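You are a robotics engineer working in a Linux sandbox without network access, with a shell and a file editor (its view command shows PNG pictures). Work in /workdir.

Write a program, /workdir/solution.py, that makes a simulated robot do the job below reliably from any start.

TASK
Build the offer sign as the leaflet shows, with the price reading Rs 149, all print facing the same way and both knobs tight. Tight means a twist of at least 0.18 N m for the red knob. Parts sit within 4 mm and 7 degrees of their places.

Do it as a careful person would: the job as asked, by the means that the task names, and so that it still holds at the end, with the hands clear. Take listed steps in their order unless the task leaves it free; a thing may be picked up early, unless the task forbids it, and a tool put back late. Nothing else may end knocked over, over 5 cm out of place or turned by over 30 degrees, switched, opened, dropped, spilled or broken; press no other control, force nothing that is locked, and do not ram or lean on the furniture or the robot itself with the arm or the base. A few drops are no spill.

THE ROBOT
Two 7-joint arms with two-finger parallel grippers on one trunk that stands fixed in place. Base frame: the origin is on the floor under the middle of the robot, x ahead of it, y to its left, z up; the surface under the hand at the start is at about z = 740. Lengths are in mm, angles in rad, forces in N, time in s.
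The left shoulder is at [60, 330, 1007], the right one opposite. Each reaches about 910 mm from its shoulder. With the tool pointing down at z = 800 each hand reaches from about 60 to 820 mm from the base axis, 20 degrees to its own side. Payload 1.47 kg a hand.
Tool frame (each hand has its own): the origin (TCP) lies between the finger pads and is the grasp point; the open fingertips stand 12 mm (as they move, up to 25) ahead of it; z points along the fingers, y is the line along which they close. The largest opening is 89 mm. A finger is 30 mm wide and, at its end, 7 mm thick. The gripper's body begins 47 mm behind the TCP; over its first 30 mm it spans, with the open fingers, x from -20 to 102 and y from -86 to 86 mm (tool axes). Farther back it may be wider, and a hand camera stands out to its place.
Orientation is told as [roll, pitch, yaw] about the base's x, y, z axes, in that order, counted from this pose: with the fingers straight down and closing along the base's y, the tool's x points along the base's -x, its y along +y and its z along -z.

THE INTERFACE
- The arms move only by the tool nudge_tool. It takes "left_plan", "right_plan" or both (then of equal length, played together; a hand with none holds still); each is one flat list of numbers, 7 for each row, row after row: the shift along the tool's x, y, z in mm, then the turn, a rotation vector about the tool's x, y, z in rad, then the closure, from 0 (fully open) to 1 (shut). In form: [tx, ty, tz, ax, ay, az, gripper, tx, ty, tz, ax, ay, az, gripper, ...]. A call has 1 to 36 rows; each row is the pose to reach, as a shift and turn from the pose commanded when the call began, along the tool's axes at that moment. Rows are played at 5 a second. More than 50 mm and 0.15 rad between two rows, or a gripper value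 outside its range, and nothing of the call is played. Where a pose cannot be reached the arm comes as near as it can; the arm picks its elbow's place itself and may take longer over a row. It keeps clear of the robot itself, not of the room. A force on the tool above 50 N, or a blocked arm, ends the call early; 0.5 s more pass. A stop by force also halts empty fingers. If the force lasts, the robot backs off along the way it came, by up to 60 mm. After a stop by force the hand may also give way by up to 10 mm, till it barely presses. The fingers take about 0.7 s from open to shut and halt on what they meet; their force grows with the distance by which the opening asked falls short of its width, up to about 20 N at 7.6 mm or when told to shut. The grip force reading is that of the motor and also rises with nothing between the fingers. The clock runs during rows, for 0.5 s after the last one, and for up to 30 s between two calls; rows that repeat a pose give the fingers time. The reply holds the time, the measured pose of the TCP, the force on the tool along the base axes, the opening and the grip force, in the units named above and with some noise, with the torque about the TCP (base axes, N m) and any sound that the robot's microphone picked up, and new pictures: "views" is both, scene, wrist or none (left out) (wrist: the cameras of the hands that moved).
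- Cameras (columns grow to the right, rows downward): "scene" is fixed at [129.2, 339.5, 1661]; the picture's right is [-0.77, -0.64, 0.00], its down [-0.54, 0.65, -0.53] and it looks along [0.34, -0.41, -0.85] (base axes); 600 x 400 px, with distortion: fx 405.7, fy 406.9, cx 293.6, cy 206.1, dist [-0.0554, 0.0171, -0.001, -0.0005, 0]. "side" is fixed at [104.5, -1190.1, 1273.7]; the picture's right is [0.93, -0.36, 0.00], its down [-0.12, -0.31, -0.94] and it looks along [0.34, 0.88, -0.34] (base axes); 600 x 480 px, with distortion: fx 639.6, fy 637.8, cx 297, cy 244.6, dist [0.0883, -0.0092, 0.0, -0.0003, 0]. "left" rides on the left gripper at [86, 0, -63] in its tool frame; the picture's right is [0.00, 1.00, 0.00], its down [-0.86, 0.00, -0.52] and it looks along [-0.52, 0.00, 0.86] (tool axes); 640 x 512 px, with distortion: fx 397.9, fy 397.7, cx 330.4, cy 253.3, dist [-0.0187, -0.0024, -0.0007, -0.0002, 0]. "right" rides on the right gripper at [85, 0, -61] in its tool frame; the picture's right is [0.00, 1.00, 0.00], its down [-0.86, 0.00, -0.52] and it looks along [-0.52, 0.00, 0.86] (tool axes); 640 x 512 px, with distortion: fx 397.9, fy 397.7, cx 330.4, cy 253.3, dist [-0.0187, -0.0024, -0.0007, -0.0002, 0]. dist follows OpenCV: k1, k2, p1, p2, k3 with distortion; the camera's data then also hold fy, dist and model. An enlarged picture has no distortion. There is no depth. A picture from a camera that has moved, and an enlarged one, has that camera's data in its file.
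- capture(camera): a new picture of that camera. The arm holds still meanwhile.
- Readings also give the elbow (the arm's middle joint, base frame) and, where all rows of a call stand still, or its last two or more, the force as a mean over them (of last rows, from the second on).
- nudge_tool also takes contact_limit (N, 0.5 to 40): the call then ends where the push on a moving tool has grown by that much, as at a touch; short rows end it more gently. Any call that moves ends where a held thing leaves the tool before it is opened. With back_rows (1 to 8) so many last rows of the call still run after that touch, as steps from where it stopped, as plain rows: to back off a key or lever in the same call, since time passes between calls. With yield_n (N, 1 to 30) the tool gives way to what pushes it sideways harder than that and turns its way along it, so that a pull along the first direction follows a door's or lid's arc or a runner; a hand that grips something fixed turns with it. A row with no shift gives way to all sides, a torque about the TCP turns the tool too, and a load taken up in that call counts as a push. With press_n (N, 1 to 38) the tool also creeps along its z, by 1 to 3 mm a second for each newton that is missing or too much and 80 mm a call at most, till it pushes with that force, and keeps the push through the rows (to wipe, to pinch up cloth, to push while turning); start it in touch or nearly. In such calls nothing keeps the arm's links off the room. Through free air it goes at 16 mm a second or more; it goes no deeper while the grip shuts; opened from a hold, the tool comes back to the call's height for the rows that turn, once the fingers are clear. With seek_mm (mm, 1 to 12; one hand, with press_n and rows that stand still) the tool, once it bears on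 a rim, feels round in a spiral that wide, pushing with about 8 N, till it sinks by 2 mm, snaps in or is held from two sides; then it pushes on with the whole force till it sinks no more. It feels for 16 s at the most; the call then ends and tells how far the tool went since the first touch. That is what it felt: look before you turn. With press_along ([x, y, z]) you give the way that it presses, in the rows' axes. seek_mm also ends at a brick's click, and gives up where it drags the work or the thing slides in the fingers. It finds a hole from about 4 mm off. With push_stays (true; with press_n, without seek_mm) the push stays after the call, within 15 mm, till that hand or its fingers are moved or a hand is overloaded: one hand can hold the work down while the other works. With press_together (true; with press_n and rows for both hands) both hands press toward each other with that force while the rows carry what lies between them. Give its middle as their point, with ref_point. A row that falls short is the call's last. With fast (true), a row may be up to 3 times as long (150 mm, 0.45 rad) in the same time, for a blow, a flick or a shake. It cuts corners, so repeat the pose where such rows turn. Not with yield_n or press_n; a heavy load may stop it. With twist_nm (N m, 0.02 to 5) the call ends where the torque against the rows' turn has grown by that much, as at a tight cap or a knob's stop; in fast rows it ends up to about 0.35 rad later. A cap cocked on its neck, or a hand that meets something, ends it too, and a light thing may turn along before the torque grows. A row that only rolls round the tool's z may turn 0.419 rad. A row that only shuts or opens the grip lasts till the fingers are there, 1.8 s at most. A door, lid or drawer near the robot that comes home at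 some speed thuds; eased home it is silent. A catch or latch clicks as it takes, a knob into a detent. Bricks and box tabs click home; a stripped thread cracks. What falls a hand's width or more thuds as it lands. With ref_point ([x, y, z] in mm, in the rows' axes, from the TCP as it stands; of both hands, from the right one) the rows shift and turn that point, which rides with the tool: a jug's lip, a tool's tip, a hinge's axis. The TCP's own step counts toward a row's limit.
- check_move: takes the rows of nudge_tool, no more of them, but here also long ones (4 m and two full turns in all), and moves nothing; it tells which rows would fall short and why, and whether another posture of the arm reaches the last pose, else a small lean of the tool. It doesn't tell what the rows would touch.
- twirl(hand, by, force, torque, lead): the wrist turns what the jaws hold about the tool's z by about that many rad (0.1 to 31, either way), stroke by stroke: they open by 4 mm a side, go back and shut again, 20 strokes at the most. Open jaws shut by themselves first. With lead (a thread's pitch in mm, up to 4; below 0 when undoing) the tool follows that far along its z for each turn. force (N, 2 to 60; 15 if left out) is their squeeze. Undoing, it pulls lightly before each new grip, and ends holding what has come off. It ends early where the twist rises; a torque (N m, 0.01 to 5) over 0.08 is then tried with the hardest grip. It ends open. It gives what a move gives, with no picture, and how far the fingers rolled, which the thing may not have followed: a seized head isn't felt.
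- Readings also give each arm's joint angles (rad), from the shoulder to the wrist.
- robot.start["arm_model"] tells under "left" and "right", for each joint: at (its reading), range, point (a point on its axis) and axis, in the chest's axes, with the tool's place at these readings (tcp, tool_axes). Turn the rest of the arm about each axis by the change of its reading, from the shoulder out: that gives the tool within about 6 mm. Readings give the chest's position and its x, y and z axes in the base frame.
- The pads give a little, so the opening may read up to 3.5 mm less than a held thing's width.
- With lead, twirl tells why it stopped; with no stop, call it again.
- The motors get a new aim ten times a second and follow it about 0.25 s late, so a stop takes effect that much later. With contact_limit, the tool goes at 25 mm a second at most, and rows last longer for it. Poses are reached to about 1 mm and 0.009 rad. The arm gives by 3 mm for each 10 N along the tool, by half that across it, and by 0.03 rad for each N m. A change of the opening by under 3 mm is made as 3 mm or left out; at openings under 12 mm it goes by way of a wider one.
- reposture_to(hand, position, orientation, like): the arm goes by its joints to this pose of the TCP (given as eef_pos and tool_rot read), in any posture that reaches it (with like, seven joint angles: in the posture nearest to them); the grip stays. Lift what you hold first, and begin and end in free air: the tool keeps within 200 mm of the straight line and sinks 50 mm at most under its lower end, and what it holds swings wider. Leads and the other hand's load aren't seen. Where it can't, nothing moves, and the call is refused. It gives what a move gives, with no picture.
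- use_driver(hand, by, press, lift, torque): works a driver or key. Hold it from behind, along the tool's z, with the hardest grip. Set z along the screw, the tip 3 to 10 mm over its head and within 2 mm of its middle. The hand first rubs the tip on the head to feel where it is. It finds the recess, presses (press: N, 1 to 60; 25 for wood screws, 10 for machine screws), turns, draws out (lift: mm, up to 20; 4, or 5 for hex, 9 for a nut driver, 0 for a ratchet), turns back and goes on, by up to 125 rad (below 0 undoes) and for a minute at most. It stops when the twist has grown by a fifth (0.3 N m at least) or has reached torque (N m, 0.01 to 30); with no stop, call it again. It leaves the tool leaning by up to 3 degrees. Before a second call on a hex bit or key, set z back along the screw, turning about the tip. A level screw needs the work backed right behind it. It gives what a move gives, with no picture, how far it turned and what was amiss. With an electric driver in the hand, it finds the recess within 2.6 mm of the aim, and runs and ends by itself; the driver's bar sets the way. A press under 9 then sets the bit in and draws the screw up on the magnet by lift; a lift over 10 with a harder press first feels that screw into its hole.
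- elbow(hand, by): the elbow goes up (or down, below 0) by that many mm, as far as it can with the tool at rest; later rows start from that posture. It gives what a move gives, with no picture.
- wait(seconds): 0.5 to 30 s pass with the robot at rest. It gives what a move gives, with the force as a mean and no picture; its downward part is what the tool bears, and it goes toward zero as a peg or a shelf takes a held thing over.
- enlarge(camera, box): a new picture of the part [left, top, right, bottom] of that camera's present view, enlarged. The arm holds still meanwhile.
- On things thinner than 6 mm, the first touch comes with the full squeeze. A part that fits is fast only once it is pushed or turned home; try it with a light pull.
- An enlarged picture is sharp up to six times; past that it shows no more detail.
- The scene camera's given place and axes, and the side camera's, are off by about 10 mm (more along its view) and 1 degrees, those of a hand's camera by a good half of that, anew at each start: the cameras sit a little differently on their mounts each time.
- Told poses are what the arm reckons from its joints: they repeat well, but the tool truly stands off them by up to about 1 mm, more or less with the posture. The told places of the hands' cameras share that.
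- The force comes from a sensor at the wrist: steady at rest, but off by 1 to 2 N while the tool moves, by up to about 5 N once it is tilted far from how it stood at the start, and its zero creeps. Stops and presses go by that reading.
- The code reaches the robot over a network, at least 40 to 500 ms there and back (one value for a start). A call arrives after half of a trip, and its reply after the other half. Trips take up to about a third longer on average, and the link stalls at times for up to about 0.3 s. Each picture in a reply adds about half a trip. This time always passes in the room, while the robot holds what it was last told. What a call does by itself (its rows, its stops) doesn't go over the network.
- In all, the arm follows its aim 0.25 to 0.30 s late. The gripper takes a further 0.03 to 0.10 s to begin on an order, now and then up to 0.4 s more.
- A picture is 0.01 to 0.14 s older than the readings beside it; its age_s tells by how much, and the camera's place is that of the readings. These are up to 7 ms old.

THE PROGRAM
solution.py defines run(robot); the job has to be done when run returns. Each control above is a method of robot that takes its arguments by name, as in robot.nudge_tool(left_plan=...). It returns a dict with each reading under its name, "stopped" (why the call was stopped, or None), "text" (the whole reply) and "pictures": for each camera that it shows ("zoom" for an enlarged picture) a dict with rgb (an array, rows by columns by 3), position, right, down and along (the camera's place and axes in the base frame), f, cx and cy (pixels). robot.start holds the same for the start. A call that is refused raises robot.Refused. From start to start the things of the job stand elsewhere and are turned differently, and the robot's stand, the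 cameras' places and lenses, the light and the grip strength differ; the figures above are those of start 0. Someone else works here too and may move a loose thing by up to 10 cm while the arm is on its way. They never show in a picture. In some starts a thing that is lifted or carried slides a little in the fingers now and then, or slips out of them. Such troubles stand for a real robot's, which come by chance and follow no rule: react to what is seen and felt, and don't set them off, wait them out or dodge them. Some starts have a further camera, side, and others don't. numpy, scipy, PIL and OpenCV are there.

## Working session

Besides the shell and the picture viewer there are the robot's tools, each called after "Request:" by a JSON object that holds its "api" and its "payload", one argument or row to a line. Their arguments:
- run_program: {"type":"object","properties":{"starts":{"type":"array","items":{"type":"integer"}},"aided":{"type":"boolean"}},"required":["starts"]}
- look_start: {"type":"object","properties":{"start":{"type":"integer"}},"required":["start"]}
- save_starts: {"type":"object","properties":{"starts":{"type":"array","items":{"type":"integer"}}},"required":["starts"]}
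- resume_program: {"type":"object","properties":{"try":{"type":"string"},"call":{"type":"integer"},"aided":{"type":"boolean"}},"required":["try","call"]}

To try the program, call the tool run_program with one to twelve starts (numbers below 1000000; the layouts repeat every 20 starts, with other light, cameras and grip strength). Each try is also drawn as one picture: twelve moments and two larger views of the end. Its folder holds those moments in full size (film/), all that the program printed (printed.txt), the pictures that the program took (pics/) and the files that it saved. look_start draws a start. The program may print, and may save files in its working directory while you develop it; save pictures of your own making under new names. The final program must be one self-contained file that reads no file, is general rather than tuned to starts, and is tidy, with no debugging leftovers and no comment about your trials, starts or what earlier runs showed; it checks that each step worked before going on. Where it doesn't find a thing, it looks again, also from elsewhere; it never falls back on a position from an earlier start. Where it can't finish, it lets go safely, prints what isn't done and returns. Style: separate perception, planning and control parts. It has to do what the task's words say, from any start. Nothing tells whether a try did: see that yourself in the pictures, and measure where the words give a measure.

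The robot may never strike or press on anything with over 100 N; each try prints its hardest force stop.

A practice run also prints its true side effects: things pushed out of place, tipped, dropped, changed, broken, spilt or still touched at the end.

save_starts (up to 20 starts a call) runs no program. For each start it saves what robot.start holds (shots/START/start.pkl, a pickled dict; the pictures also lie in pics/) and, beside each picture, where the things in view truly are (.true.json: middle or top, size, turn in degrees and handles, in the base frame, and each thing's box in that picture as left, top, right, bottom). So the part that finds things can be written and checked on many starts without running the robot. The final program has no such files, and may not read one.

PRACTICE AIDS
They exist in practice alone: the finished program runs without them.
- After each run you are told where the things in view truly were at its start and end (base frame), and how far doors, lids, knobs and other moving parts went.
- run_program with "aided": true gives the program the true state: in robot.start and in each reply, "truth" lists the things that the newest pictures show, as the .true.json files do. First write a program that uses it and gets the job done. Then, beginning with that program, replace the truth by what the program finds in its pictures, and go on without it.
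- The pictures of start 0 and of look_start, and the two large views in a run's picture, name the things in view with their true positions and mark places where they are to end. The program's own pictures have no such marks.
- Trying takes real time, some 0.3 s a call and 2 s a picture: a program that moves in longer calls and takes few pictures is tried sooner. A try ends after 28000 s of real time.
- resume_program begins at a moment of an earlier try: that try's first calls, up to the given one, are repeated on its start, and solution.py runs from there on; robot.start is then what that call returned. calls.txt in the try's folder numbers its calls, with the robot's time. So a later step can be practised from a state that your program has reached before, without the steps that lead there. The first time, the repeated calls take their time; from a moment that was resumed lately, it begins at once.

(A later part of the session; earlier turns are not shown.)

```bash
cd /workdir; cat src/f_control.py; cat src/e_plan.py
```

```text
from e_plan import *

# =============================================================================
# Control: one arm
# =============================================================================


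class Setback(Exception):
    """A step didn't go as planned."""


class Arm:
    """One arm with its gripper and camera, and the part that it holds."""

    def __init__(self, robot, hand, readings):
        self.robot, self.hand, self.readings = robot, hand, readings
        self.side = 1 if hand == "left" else -1
        shoulder = np.array(readings["arm_model"][hand]["point"][0]) @ np.array(readings["chest axes"])
        self.reach = Reach(readings["chest position"] + shoulder)
        self.camera = Camera(readings["pictures"][hand], self.tool)
        self.aim, self.closure = self.tool, 0.0
        self.load = self.grip = self.release = None

    def reading(self, name):
        return np.array(self.readings[f"{self.hand}_{name}"])

    @property
    def tool(self):
        return pose(self.reading("eef_pos"), Rotation.from_euler("xyz", self.reading("tool_rot")).as_matrix() @ TOOL_DOWN)

    @property
    def opening(self):
        return float(np.clip(self.reading("gripper_width"), 0, OPEN))

    @property
    def empty(self):
        return self.opening < 0.3

    @property
    def twist(self):
        return 180 + self.side * np.degrees(self.reading("joint angles")[6])

    @property
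    def cargo(self):
        return self.load and (self.load.shape, self.grip)

    @property
    def grasp(self):
        return Grasp(inverse(self.grip), inverse(self.grip), self.opening, self.release)

    def call(self, control, **arguments):
        try:
            reply = getattr(self.robot, control)(**arguments)
        except self.robot.Refused as refusal:
            raise Setback(f"{control} was refused: {refusal}") from refusal
        self.readings.update(reply)
        return reply

    def play(self, poses, closures=None, **options):
        """Plays poses as rows, and returns why the arm stopped early, or None."""
        closures = closures or [self.closure] * len(poses)
        for first in range(0, len(poses), 18):
            batch = list(zip(poses, closures))[first:first + 18]
            rows = [np.r_[difference(inverse(self.aim) @ T, np.eye(4)), closure] for T, closure in batch]
            reply = self.call("nudge_tool", **{f"{self.hand}_plan": np.ravel(rows).tolist()}, **options)
            self.aim, self.closure = batch[-1]
            short = "out of reach" in reply["text"] and np.any(np.greater(gap(self.tool, self.aim), (3, 1.5)))
            stopped = reply["stopped"] or ("out of reach" if short else None)
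            if stopped:
                self.aim = self.tool
            if self.load:
                self.load.pose = self.tool @ self.grip
            if stopped:
                return stopped
        return None

    def line(self, goal, step=ROW_SHIFT, **options):
        return self.play([*between(self.aim, goal, step), goal], **options)

    def glide(self, poses):
        """Plays poses through free air, and learns how the arm comes to rest off its aim."""
        stopped = self.play(poses)
        if stopped:
            raise Setback(f"the {self.hand} arm stopped: {stopped}")
        self.aim = stepped(self.aim, 0.4 * difference(self.tool, self.aim))

    def shift_to(self, goal, step=ROW_SHIFT):
        self.glide([*between(self.aim, goal, step), goal])

    def travel(self, goal, obstacles, opening=None):
        """Goes to a pose by a clear route; empty fingers take the opening on the way."""
        if self.load or opening is None:
            opening = self.opening
        poses = route(self.reach, self.aim, self.twist, goal, max(opening, self.opening), obstacles, self.cargo)
        if poses is None:
            raise Setback(f"there is no clear way for the {self.hand} hand")
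        if not self.load:
            self.closure = 1 - opening / OPEN
        self.glide(poses or [goal])

    def set_fingers(self, opening):
        self.play([self.aim], [1 - opening / OPEN])

    def hold(self, part, grip, release):
        self.load, self.grip, self.release = part, grip, release

    def let_go(self, opening=None):
        self.load = None
        self.set_fingers(opening or self.release)

    def wrench(self):
        """The mean force and torque on the resting tool."""
        self.call("wait", seconds=0.5)
        return np.r_[self.reading("wrist_force"), self.reading("wrist_torque")]

    def look(self):
        self.call("wait", seconds=0.5)
        picture = self.call("capture", camera=self.hand)["pictures"][self.hand]
        return View(picture, self.camera, self.tool, self.opening, self.load)

    def raise_elbow(self):
        self.call("elbow", hand=self.hand, by=150)
        self.aim = self.tool

    @property
    def plain_joints(self):
        """Roughly, the joint angles of the plain elbow-up posture at the present pose."""
        bearing = np.radians(heading(self.reach.wrist(self.tool)))
        return self.reading("joint angles") * (0, 0, 0, 1, 0, 0, 1) + (-self.side * bearing, 0, 0, 0, 0, 1.4, 0)

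    @property
    def contortion(self):
        return np.abs(self.reading("joint angles") - self.plain_joints)[[0, 2, 4]].max()

    def unwind(self):
        try:
            self.call("reposture_to", hand=self.hand, position=self.reading("eef_pos").tolist(),
                      orientation=self.reading("tool_rot").tolist(), like=self.plain_joints.tolist())
        except Setback:
            self.raise_elbow()
        self.aim = self.tool
from d_find import *

# =============================================================================
# Planning: reach, clearance and routes
# =============================================================================

OPEN = 88.7
ROW_SHIFT, ROW_TURN = 48, 0.145


def tool_axes(yaw, pitch=0):
    return turn(EZ, yaw) @ turn(EY, pitch) @ TOOL_DOWN


def attitude(T):
    """A tool's lean from straight down as a rotation vector, and its yaw."""
    axis = np.cross(-EZ, T[:3, 2])
    swing = unit(axis) * np.arctan2(np.linalg.norm(axis), -T[2, 2])
    return swing, heading(-Rotation.from_rotvec(-swing).apply(T[:3, 0]))


def between(start, end, shift=ROW_SHIFT, angle=ROW_TURN):
    """Rows from one pose straight to another."""
    step = difference(end, start)
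    count = int(np.ceil(max(np.linalg.norm(step[:3]) / shift, np.linalg.norm(step[3:]) / angle, 1)))
    return [stepped(start, step * k / count) for k in range(1, count + 1)]


class Reach:
    """What one arm can reach, reckoned from where its wrist has to be."""

    def __init__(self, shoulder):
        self.shoulder = shoulder

    def wrist(self, T):
        return T[:3, 3] - 246.7 * T[:3, 2] - self.shoulder

    def stretch(self, T):
        wrist, along = self.wrist(T), T[:3, 2]
        return np.linalg.norm(wrist - 76 * unit(wrist - along * (wrist @ along)))

    def twist(self, T):
        """The tool's yaw against the arm, from 0 to 360 degrees; the last joint's stop lies at both ends."""
        return (attitude(T)[1] - heading(self.wrist(T))) % 360

    def strain(self, T):
        """0 for an easy pose, 1 or more for one out of reach."""
        return max(0, (self.stretch(T) - 560) / 80, (abs(self.twist(T) - 180) - 110) / 45,
                   (240 - np.linalg.norm(self.wrist(T)[:2])) / 90)

    def drawn_in(self, T):
        inward = unit(-self.wrist(T) * (1, 1, 0))
        while self.stretch(T) > 630 and self.wrist(T) @ inward < 0:
            T = shifted(T, 5 * inward)
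        return T


def clearance(T, opening, obstacles, load=None, floor=TABLE):
    """The room round a hand and its load, which is a shape and its pose in the tool frame; 40 mm at most."""
    least = 40
    for frame, boxes in [(T, hand_boxes(opening))] + ([(T @ load[1], load[0].boxes)] if load else []):
        corners = apply(frame, box_corners(boxes).reshape(-1, 3))
        near = obstacles[((obstacles > corners.min(axis=0) - 40) & (obstacles < corners.max(axis=0) + 40)).all(axis=1)]
        least = min(least, distance(apply(inverse(frame), near), boxes), corners[:, 2].min() - floor)
    return least


def route(reach, start, twist, goal, opening, obstacles, load):
    """Rows through free air to a goal, over or round what is in the way, or None."""
    (swing, yaw), (last_swing, last_yaw) = attitude(start), attitude(goal)
    sweep = reach.twist(goal) - twist - wrap(reach.twist(start) - twist)
    sweep += wrap(last_yaw - yaw - sweep)
    angle = np.radians(abs(sweep)) + np.linalg.norm(last_swing - swing)

    def at(position, share):
        lean_now = Rotation.from_rotvec(swing + share * (last_swing - swing)).as_matrix()
        return pose(position, lean_now @ tool_axes(yaw + share * sweep))

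    def rows(stops, fineness):
        for (a, done), (b, share) in zip(stops, stops[1:]):
            count = int(np.ceil(fineness * max(np.linalg.norm(b - a) / ROW_SHIFT, (share - done) * angle / ROW_TURN)))
            yield from (at(a + (b - a) * k / count, done + (share - done) * k / count) for k in range(1, count + 1))
            if count and share in (0, 1):
                yield at(b, share)

    def room(T):
        return clearance(T, opening, obstacles, load, TABLE + 35)

    ends = [(T[:3, 3], room(T)) for T in (start, goal)]

    def passable(T):
        needed = min(20, *(least - 2 + 0.15 * np.linalg.norm(T[:3, 3] - place) for place, least in ends))
        return reach.stretch(T) < 644 and room(T) > needed

    first, last = start[:3, 3], goal[:3, 3]
    ways = [[(first, 0), (last, 1)]]
    for height in np.arange(max(first[2], last[2]), 1200, 35):
        for bend in (0, -130, 130):
            places = (first, 0), ((first + last) / 2 + bend * EX, 0.5), (last, 1)
            high = [(reach.drawn_in(at((*place[:2], height), share))[:3, 3], share) for place, share in places]
            ways.append([(first, 0), *high, (last, 1)])
    return next((list(rows(way, 1)) for way in ways if all(map(passable, rows(way, 2)))), None)


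def looking_at(target, yaw, elevation, distance_to):
    """The tool pose from which a hand's camera has the target in the middle of its picture."""
    axes = tool_axes(yaw, elevation - 58.9)
    return pose(target - axes @ ((86, 0, -62) + distance_to * np.array([-0.517, 0, 0.856])), axes)


def viewpoint(reach, target, yaw, elevation, distance_to, obstacles, load=None, leeway=75):
    """A pose to look from that is as near the wish as reach and room allow, or None."""
    options = []
    for aside, tilt, further in itertools.product(range(-leeway, leeway + 1, 15), (0, -10, 10, -20), (0, 50, 110)):
        wish = looking_at(target, yaw + aside, elevation + tilt, distance_to + further)
        T = reach.drawn_in(wish)
        off, strain = gap(T, wish)[0] / distance_to, reach.strain(T)
        if strain < 0.9 and off < 0.3 and elevation + tilt > 30:
            options.append((abs(aside) / 30 + abs(tilt) / 12 + further / 70 + 6 * off + strain ** 2, T))
    options.sort(key=lambda option: option[0])
    return next((T for _, T in options if clearance(T, OPEN, obstacles, load, TABLE + 30) > 25), None)


# =============================================================================
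# Planning: grasps
# =============================================================================

STANDOFF = 55
SLACK = 8
STROKE = 36
PAD = lattice((-13.5, 0, -22.5), (13.5, 0, -1.5), 3)


@dataclass
class Handling:
    """How a kind of part is held, and how it goes in."""
    width: float        # between the fingers
    opening: float      # to come and go with
    spots: list         # where the middle of the pads may be, as (x, z)
    floor: float        # the fingers stay above this z
    pitches: tuple
    entry: float        # how far above its seat it meets its hole
    clear: float        # how far above its seat it is clear of everything
    capture: float      # how far off it still finds its hole


BLOCK = Handling(20, 44, [(0, 53)], 25, (0, 15, 30, 45), 10, 78, 1.3)
HANDLING = {
    "post": Handling(12, 40, [(0, 112), (0, 88)], 62, (0, 20, 45), 22, 36, 2.0),
    "price rail": Handling(26, 46, [(25, 15), (-25, 15), (0, 15), (45, 15), (-45, 15)], 3, (0, 15, 30), 80.4, 114, 1.6),
    "top rail": Handling(10, 30, [(0, 24), (30, 24), (-30, 24)], 12, (0, 15, 30), 21, 34, 1.8),
    "knob": Handling(26.7, 45, [(0, 19)], 3, (0, 22), 4.8, 18, 1.5),
    "poster": Handling(1.2, 24, [(0, 60), (-30, 60), (30, 60)], 35, (0, 15, 30), 16, 30, 1.5),
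    **dict.fromkeys(["block", *BLOCK_WIDTHS], BLOCK),
}


@dataclass(eq=False)
class Grasp:
    """The tool in a part's frame as the fingers come, and once they have squared the part up."""
    tool: np.ndarray
    held: np.ndarray
    width: float
    opening: float
    cost: float = 0.0


def approach(T):
    """The most downward way in which open fingers can pass a part."""
    return unit(T[2, 1] * T[:3, 1] - EZ)


def grasp_pose(part, grasp):
    """Where the tool takes a part. The poster is stood upright in its slot, or it would bind there."""
    if part.kind == "poster" and lean(part.pose) < 10:
        return level(part.centred, part.pose[2, 3]) @ grasp.tool
    return part.pose @ grasp.tool


def standoff(T, by=STANDOFF):
    return shifted(T, -by * approach(T))


def grasp_at(part, spot, axes, width, opening, cost, floor=-np.inf, skew=np.eye(3)):
    """A grasp with the pads on a spot, drawn back until the fingers clear the ground; None if too little is held."""
    held, skew = pose(spot + (12 - fingertip(width)) * axes[:, 2], axes), pose(spot - skew @ spot, skew)
    corners = box_corners(finger_boxes(opening)).reshape(-1, 3) + (0, 0, fingertip(width) - fingertip(opening))
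    for _ in range(30):
        if (apply(held, corners)[:, 2].min() > floor - 0.1
                and distance(apply(inverse(held), part.shape.skin), finger_boxes(opening)[-1:]) > 4
                and apply(part.pose @ skew @ held, corners)[:, 2].min() > part.bottom + 2.4):
            break
        held = shifted(held, -axes[:, 2])
    pads = apply(held, PAD + (0, 0, fingertip(width)))[:, None]
    area = 9 * ((pads > part.shape.boxes[:, 0]) & (pads < part.shape.boxes[:, 1])).all(axis=2).any(axis=1).sum()
    return Grasp(skew @ held, held, width, opening, cost + 300 / area) if area >= 60 else None


def fitting_grasps(part):
    """The grasps with which a part can be put into the sign."""
    way = HANDLING[part.kind]
    yaws = np.arange(0, 360, 360 / max(2, part.shape.symmetry))
    pitches = sorted({sign * pitch for pitch in way.pitches for sign in (1, -1)})
    for (rank, (x, z)), yaw, pitch in itertools.product(enumerate(way.spots), yaws, pitches):
        axes = tool_axes(yaw, pitch)
        if (part.pose[:3, :3] @ axes)[2, 2] < -np.cos(np.radians(53)):
            yield grasp_at(part, np.array([x, 0, z]), axes, way.width, way.opening, 0.3 * rank + abs(pitch) / 10, way.floor)


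def passing_grasps(part):
    """Grasps by which a part can be lifted however it lies: square on two faces, or eased toward level fingers."""
    rotation, corners = part.pose[:3, :3], part.shape.corners
    across = [turn(EZ, 36 * k) @ EY for k in range(5)] if part.kind == "knob" else np.eye(3)
    for axis, sign, pitch in itertools.product(across, (1, -1), (0, 22, -22, 45, -45)):
        closing, extent = sign * rotation @ axis, corners @ axis
        slope, width = np.degrees(np.arcsin(np.clip(closing[2], -1, 1))), np.ptp(extent)
        frame = rotation.T @ turn(EZ, heading(closing) - 90)
        axes = frame @ turn(EX, slope) @ turn(EY, pitch) @ TOOL_DOWN
        spots = [part.shape.middle + axis * ((extent.max() + extent.min()) / 2 - part.shape.middle @ axis)]
        if "rail" in part.kind:
            spots.append(spots[0] + axes[:, 2] * (((corners - spots[0]) @ axes[:, 2]).min() - 1) * (pitch == 0))
            spots = [spot + offset * EX for spot in spots for offset in (0, 35, -35)]
        for spot, ease in itertools.product(spots, (0, np.clip(slope, -20, 20))):
            if width < 56 and abs(slope - ease) < 46:
                cost = abs(pitch) / 20 + abs(spot[0]) / 30 + abs(ease) / 20
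                yield grasp_at(part, spot, axes, width, width + 18, cost, skew=turn(frame[:, 0], -ease))


def pose_cost(reach, T, opening, obstacles, rise, floor=TABLE):
    """How awkward a pose and the one above it are; infinite if they can't be taken."""
    strain = max(reach.strain(T), reach.strain(standoff(T, rise)))
    room = clearance(T, opening, obstacles, None, floor) if strain < 1 else 0
    if room < 1 or clearance(standoff(T, 30), opening, obstacles) < 1:
        return np.inf
    return 3 * strain ** 4 + 4 * ramp(-room, -8, -1)


def pick_options(reach, part, grasps, obstacles):
    """The grasps that a hand can take, with their costs, the best first."""
    options = [(grasp.cost + pose_cost(reach, grasp_pose(part, grasp), grasp.opening, obstacles, STANDOFF), grasp)
               for grasp in grasps if grasp]
    return sorted((option for option in options if option[0] < np.inf), key=lambda option: option[0])


def plan_seating(reach, part, grasp, goal, obstacles):
    """The cost and the turn about the seat's axis of the best way to seat a part that is held so."""
    if grasp.held[2, 2] > -np.cos(np.radians(53)):
        return np.inf, 0
    return min((pose_cost(reach, goal @ pose(rotation=turn(EZ, yaw)) @ grasp.held, grasp.opening, obstacles,
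                          HANDLING[part.kind].clear), yaw) for yaw in np.arange(0, 360, 360 / part.shape.symmetry))


def plan_fitting(reach, part, grasps, goal, obstacles):
    """The cost and grasp of the best way to pick a part up and seat it; infinite and None if there is none."""
    best = np.inf, None
    for cost, grasp in pick_options(reach, part, grasps, obstacles):
        if cost > best[0]:
            break
        best = min(best, (cost + plan_seating(reach, part, grasp, goal, obstacles)[0], grasp), key=lambda plan: plan[0])
    return best


def righted(part, grasp):
    """The most upright attitude in which a hand can set a part down, and the height from which it has to let go."""
    rotation = part.pose[:3, :3]
    tool = rotation @ grasp.held[:3, :3]
    options = [Rotation.align_vectors([EZ], [rotation[:, 2]])[0].as_matrix(), np.eye(3)]
    options += [turn(tool[:, 1], angle) for angle in (90, -90)] + [turn(tool[:, 0], angle) for angle in (45, -45)]
    options = [option @ rotation for option in options if (option @ tool)[2, 2] < -np.cos(np.radians(53))]
    best = max(options, key=lambda option: option[2, 2], default=rotation)
    if best[2, 2] < min(0.95, rotation[2, 2] + 0.3):
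        best = rotation
    fingers = apply(grasp.held, box_corners(finger_boxes(grasp.width + SLACK)).reshape(-1, 3))
    return best, max(0.5, 2.5 + (part.shape.corners @ best[2]).min() - (fingers @ best[2]).min())


def set_down_poses(reach, part, grasp, room, obstacles):
    """Poses on the bare table at which a held part can be let go; near, roomy and easy places come first."""
    rotation, drop = righted(part, grasp)
    places, rooms = GRID[::14, ::14].reshape(-1, 2), room[::14, ::14].ravel()
    away, out = (np.linalg.norm(places - point[:2], axis=1) for point in (part.middle, reach.shoulder))
    order = np.argsort(away + np.maximum(out, 550) - 3 * np.minimum(rooms, 70))
    for margin, limit in ((40, 1.5), (22, 3.5), (8, 7)):
        for place, yaw in itertools.product(places[order][rooms[order] > margin][:200], range(0, 360, 20)):
            T = resting(part.shape, turn(EZ, yaw) @ rotation, place, TABLE + drop)
            if (map_values(room, apply(T, part.shape.core)).min() > margin
                    and pose_cost(reach, T @ grasp.held, grasp.width + SLACK, obstacles, STANDOFF, TABLE - 8) < limit):
                yield T


def plan_set_down(reach, part, grasp, goal, room, obstacles):
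    """Where to let go of a part so that it can next be fitted, or else be turned more upright; None without room."""
    poses = itertools.islice(set_down_poses(reach, part, grasp, room, obstacles), 150)
    stands = [Body(part.kind, T, part.shape) for T in poses]
    if not stands:
        return None
    fitting = list(fitting_grasps(stands[0]))
    righting = [way for way in passing_grasps(stands[0])
                if way and righted(stands[0], way)[0][2, 2] > stands[0].pose[2, 2] + 0.3]
    ready = (stand for stand in stands if plan_fitting(reach, stand, fitting, goal, obstacles)[0] < 7)
    turnable = (stand for stand in stands if any(cost < 6 for cost, _ in pick_options(reach, stand, righting, obstacles)))
    return next(itertools.chain(ready, turnable, stands)).pose


def plan_strokes(reach, knob, rail, obstacles):
    """The cost of the best way to turn a knob, and a function that gives the tool's pose at each angle of a stroke.

    The fingers stand a little outside the knob's middle, so as to pass the ridge, and may lean to reach further.
    """
    outward = np.sign((knob.middle - rail.middle) @ rail.pose[:3, 0]) * rail.pose[:3, 0]
    axis = pose((*knob.pose[:2, 3], TABLE), turn(EZ, heading(outward)))

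    def strokes(yaw, pitch):
        tips = pose((8, 0, max(165.5, 160 + 16 * np.sin(np.radians(pitch)))), turn(EY, -pitch) @ tool_axes(yaw))
        return lambda angle: axis @ pose(rotation=turn(EZ, angle)) @ tips @ pose((0, 0, -fingertip(27)))

    def awkwardness(yaw, pitch):
        tools = [strokes(yaw, pitch)(angle) for angle in (-STROKE, 0, STROKE)]
        strain = max(reach.strain(T) for T in [*tools, raised(tools[1], 30)])
        return (3 * strain ** 4 + pitch / 10 - sum(min(clearance(T, 34, obstacles), 6) for T in tools)
                + 100 * (strain > 1 or np.ptp([reach.twist(T) for T in tools]) > 180))

    cost, *way = min((awkwardness(*way), *way) for way in itertools.product((0, 180), (0, 14, 27)))
    return cost, strokes(*way)


# =============================================================================
# Planning: drawing things near
# =============================================================================

AXLE = 60


def sockets(foot):
    return apply(foot, [(-SPAN, 0, 0), (SPAN, 0, 0)])


def workable(foot, reaches, clutter, limit):
    """Whether both hands reach both sockets, with room to work."""
    far = max(np.linalg.norm((place - reach.shoulder)[:2]) for place in sockets(foot) for reach in reaches)
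    return far < limit and all(clearance(foot @ pose((x, 0, height), tool_axes(yaw)), 45, clutter) > 10
                               for x, height in ((-60, 140), (60, 140), (-108, 190), (108, 190)) for yaw in (0, 180))


def trailed(foot, end, first, run, second):
    """The foot's poses when it is led by one socket: it swings about a point near its other end like a trailer."""
    axle = pose((-end * AXLE, 0, 0))
    poses = [foot @ axle]
    for step in (pose(rotation=turn(EZ, first)), pose((run, 0, 0)), pose(rotation=turn(EZ, second))):
        poses += between(poses[-1], poses[-1] @ step, 10, 0.06)
    return [T @ inverse(axle) for T in poses]


def drag_options(foot, end, room, reaches):
    """Swing, run and swing that keep the foot on the bare table, with costs that favour an easy reach."""
    swings, runs = np.arange(-96, 97, 6), np.arange(-220, 221, 10)
    first, run, second = np.meshgrid(swings, runs, swings, indexing="ij")
    way = np.exp(1j * np.radians(heading(foot[:3, 0]) + first))
    axle = complex(*apply(foot, (-end * AXLE, 0, 0))[:2]) + run * way
    way = way * np.exp(1j * np.radians(second))
    rim = lattice((-125, -50), (125, 50), 25)
    rim = rim[(np.abs(rim) == (125, 50)).any(axis=1)] @ (1, 1j) + end * AXLE
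    spots = axle[..., None] + way[..., None] * rim
    margin = map_values(room, np.stack([spots.real, spots.imag], axis=-1)).min(axis=-1)
    i, j = len(swings) // 2, len(runs) // 2
    free = margin >= min(8, margin[i, j, i])

    def unbroken(passable, middle, axis):
        halves = np.split(passable, [middle], axis)
        before = np.flip(np.logical_and.accumulate(np.flip(halves[0], axis), axis), axis)
        return np.concatenate([before, np.logical_and.accumulate(halves[1], axis)], axis)

    free = unbroken(free[:, j:j + 1, i:i + 1], i, 0) & unbroken(free[:, :, i:i + 1], j, 1) & unbroken(free, i, 2)
    far = np.max([np.abs(axle + way * (end * AXLE + x) - complex(*reach.shoulder[:2]))
                  for x in (-SPAN, SPAN) for reach in reaches], axis=0)
    cost = 6 * np.maximum(far, 660) + 1.5 * (np.abs(first) + np.abs(second)) + 0.5 * np.abs(run) - 6 * np.minimum(margin, 25)
    return [(value, end, *moves) for value, *moves in zip(cost[free], first[free], run[free], second[free])]


def plan_drag(foot, reaches, room, obstacles, clutter):
    """The hand, its grasp on a socket and the foot's poses that bring the foot within easy reach, or None."""
    options = sorted(option for end in (1, -1) for option in drag_options(foot, end, room, reaches.values()))
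    for _, end, *moves in options[:3000]:
        poses = trailed(foot, end, *moves)
        if not workable(poses[-1], reaches.values(), clutter, np.inf):
            continue
        for yaw, (hand, reach) in itertools.product((0, 180, 90, 270), reaches.items()):
            tool = pose((end * SPAN, 0, PLATE_TOP + 4 + fingertip(22.8)), tool_axes(yaw))
            grasp = Grasp(tool, tool, 22.8, 45)
            tools = [T @ grasp.tool for T in [*poses[::3], poses[-1]]]
            if (np.ptp([reach.twist(T) for T in tools]) < 200
                    and all(pose_cost(reach, T, grasp.opening, obstacles, STANDOFF) < 2.5 for T in tools)):
                return hand, grasp, poses
    return None


def plan_pull(reach, tray, obstacles):
    """Where a hand can pinch the near rim of a tray, and the shift that draws the tray a little nearer; or None."""
    toward = apply(inverse(tray.pose), reach.shoulder)
    outward = max((EX, EY, -EX, -EY), key=lambda way: way @ toward)
    rim = ((tray.shape.corners @ outward).max() - 2) * outward + (8.5 + fingertip(4)) * EZ
    shift = 30 * tray.pose[:3, :3] @ outward
    for aside, yaw in itertools.product((0, 40, -40, 80, -80), (90, -90)):
        tool = tray.pose @ pose(rim + aside * np.cross(EZ, outward), tool_axes(heading(outward) + yaw))
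        if all(pose_cost(reach, T, 36, obstacles, STANDOFF) < 3 for T in (tool, shifted(tool, shift))):
            return tool, shift
    return None
```

```bash
cd /workdir; python build.py dev; cat build.py; cat dev/trace.py; ls dev/stop.txt dev/patch.py 2>&1
```

```text
2261 lines
"""python build.py [dev]: joins src/*.py into solution.py (dev: with the tracing footer)."""
import sys,glob,re
parts=[re.sub(r'^from [a-z]_\w+ import \*\n+','',open(f).read()) for f in sorted(glob.glob('/workdir/src/[a-z]_*.py'))]
text='\n\n'.join(parts)
if 'dev' in sys.argv: text+='\n\nexec(open("/workdir/dev/trace.py").read())\n'
open('/workdir/solution.py','w').write(text)
print(len(text.split('\n')),'lines')
import pickle as _pk, time as _tm, traceback as _tb, os as _os
np.set_printoptions(suppress=True,linewidth=200)
_LOG=[]; _TR=[]; _ST={'clock':0,'pics':0,'depth':0}
def _t(*a):
    _TR.append('%5.0f #%d p%d '%(_ST['clock'],len(_LOG),_ST['pics'])+' '*_ST['depth']+' '.join(str(x) for x in a))
def _f(x):
    if isinstance(x,Body): return '%s@%s y%d l%d'%(x.kind,np.round(x.middle,1).tolist(),heading(x.pose[:3,0]),lean(x.pose))
    if isinstance(x,Grasp): return 'G(%s a%s w%.0f)'%(np.round(x.tool[:3,3]).astype(int).tolist(),np.round(x.tool[:3,2],1).tolist(),x.width)
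    if isinstance(x,Arm): return x.hand
    if isinstance(x,View): return 'view'
    if isinstance(x,np.ndarray): return str(np.round(x[:3,3] if x.shape==(4,4) else x,2).tolist())
    if isinstance(x,(list,tuple)): return '['+','.join(_f(y) for y in x[:12])+']'
    if isinstance(x,float): return '%.1f'%x
    return str(x)
def _wrap(cls,name,after=None,before=True):
    fn=getattr(cls,name)
    def w(self,*a,**k):
        if before: _t(name,*map(_f,a))
        _ST['depth']+=1
        try: r=fn(self,*a,**k)
        except (Setback,Unfinished) as e:
            if not getattr(e,'told',0): _t('!!',type(e).__name__,e); e.told=1; print('%.0fs'%_ST['clock'],name,'!!',e)
            raise
        finally: _ST['depth']-=1
        if after: _t('=',name,after(self,r,*a))
        return r
    setattr(cls,name,w)
for _n in ('survey','draw_foot_near','find_sign','search','read','lose','pick','set_down','take_anyhow','insert','confirm','tighten','recover','install','park','trace_slip'):
    if hasattr(Job,_n): _wrap(Job,_n)
_wrap(Scene,'take_stock',lambda s,r,*a:' | '.join(_f(b)+' s%.2f'%b.support for b in s.loose),False)
_wrap(Scene,'study',lambda s,r,*a:_f(a[0])+' '+str(r),False)
_wrap(Arm,'wrench',lambda s,r:_f(r)+' at '+_f(s.tool)+' w%.1f'%s.opening,False)
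_wrap(Arm,'set_fingers',lambda s,r,o:'%.0f -> %.1f %sN'%(o,s.reading('gripper_width'),s.reading('gripper_force')),False)
_wrap(Arm,'unwind')
_wrap(Job,'inspect')
_fit=fit; _LAST=[None]
def fit(*a,**k):
    _LAST[0]=_fit(*a,**k); return _LAST[0]
_gone=Scene.is_gone
def _is_gone(s,p,v,*a):
    _LAST[0]=None; r=_gone(s,p,v,*a)
    if r or (p in s.fitted and _LAST[0]): _t('gone?',_f(p),r,'s%.2f c%.2f'%(_LAST[0].support,_LAST[0].colour),np.round(_LAST[0].counts))
    return r
Scene.is_gone=_is_gone
_persist=Job.persist
def _persist2(s,action,*a):
    def act(*b):
        try: return action(*b)
        except (ValueError,cv2.error): _t(_tb.format_exc()); print(_tb.format_exc()[-500:]); raise
    return _persist(s,act,*a)
Job.persist=_persist2
_follow=follow; _FITS=[]
def follow(body,views,others,frame,*a,**k):
    r=_follow(body,views,others,frame,*a,**k); d=difference(inverse(frame)@r.pose@inverse(body.pose)@frame,np.eye(4))
    _t('follow',body.kind,'s%.2f c%.2f'%(r.support,r.colour),np.round(r.shares,2),np.round(r.counts).astype(int),'d',np.round(d[:3],1),np.round(np.degrees(d[3:]),1))
    if _os.environ.get('REPLAY'): _FITS.append((len(_LOG),Body(body.kind,body.pose,body.shape),r,views,body,[Body(o.kind,o.pose,o.shape) for o in others if o is not body]))
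    return r
_calibrate=calibrate
def calibrate(camera,sightings,views):
    r=_calibrate(camera,sightings,views); j=jaw_sighting(views); _t('calibrate',len(sightings),_f(r),'jaws %.2f'%j[1].shares[0],np.round(difference(inverse(j[0].tool)@j[1].pose,np.eye(4))[:3],1),np.round(difference(camera.error,np.eye(4))*[1,1,1,1e3,1e3,1e3],1)); return r
_plan_drag=plan_drag
def plan_drag(*a):
    r=_plan_drag(*a); _t('plan_drag',r and (r[0],_f(r[1]),_f(r[2][0]),round(heading(r[2][0][:3,0])),_f(r[2][-1]),round(heading(r[2][-1][:3,0])),len(r[2]))); return r
class _Rec:
    def __init__(s,r): s._r=r; s.start=r.start; s.Refused=r.Refused
    def __getattr__(s,n):
        def c(**k):
            r=getattr(s._r,n)(**k); q={a:b for a,b in r.items() if a!='pictures'}
            q['pictures']={a:{**p,'rgb':cv2.imencode('.png',p['rgb'],[16,1])[1] if not _os.environ.get('REPLAY') else None} for a,p in (r.get('pictures') or {}).items()}
            _ST['pics']+=len(q['pictures']); _LOG.append((n,k,q)); _ST['clock']=r.get('clock',_ST['clock'])
            std=('clock','left_','right_','chest','text','pictures','truth','left joints','right joints')
            ex=[l for l in r['text'].split('\n') if l.strip() and not l.startswith(std)]
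            if n!='capture' and (ex or r.get('stopped')): _t('>>',n,{a:b for a,b in k.items() if 'plan' not in a},' / '.join(ex)[:260])
            return r
        return c
class _Unp(_pk.Unpickler):
    def find_class(s,m,n): return globals()[n] if m.startswith('sol_') else super().find_class(m,n)
    def persistent_load(s,k): return s.robot if k=='robot' else SHAPES[k]
_init=Job.__init__
def _job_init(self,robot):
    globals()['job']=self
    if not robot.start['clock']: return _init(self,robot)
    u=_Unp(open('/workdir/dev/snaps/'+min(_os.listdir('/workdir/dev/snaps'),key=lambda f:abs(float(f[:-4])-robot.start['clock'])),'rb')); u.robot=robot
    where,state=u.load(); self.__dict__.update(state); _ST['clock']=robot.start['clock']
    self.survey=lambda:None; self.pulled=getattr(self,'pulled',[])
    if where!='draw_foot_near': self.draw_foot_near=lambda:None
    if _os.path.exists('/workdir/dev/patch.py'): exec(open('/workdir/dev/patch.py').read(),globals(),{'self':self,'where':where})
    install,tighten_last,done=self.install,self.tighten_last,len(self.scene.fitted); n=[0]
    def skip(f,late):
        def g(*a):
            if not late and n[0]<done: n[0]+=1; return True
            if late and n[0]<=done and len(self.scene.fitted)==done and not (where=='tighten_last' and n[0]==done): return True
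            stop=_os.path.exists('/workdir/dev/stop.txt') and int(open('/workdir/dev/stop.txt').read())
            if not late and stop and len(self.scene.fitted)>=done+stop: raise KeyboardInterrupt
            return f(*a)
        return g
    self.install,self.tighten_last=skip(install,False),skip(tighten_last,True)
Job.__init__=_job_init
_run=run
def run(robot):
    t0=_tm.process_time()
    try: _run(_Rec(robot))
    except KeyboardInterrupt: print('stopped as asked')
    except Exception:
        _t(_tb.format_exc()); print(_tb.format_exc()[-700:])
    finally:
        print('sim %.0fs cpu %.0fs calls %d'%(_ST['clock'],_tm.process_time()-t0,len(_LOG)))
        if not _os.environ.get('REPLAY'):
            _pk.dump((dict(robot.start),_LOG),open('rec.pkl','wb')); open('sol.py','w').write(open('/workdir/solution.py').read()); open('trace.txt','w').write('\n'.join(_TR)+'\n')
ls: cannot access 'dev/stop.txt': No such file or directory
ls: cannot access 'dev/patch.py': No such file or directory
```

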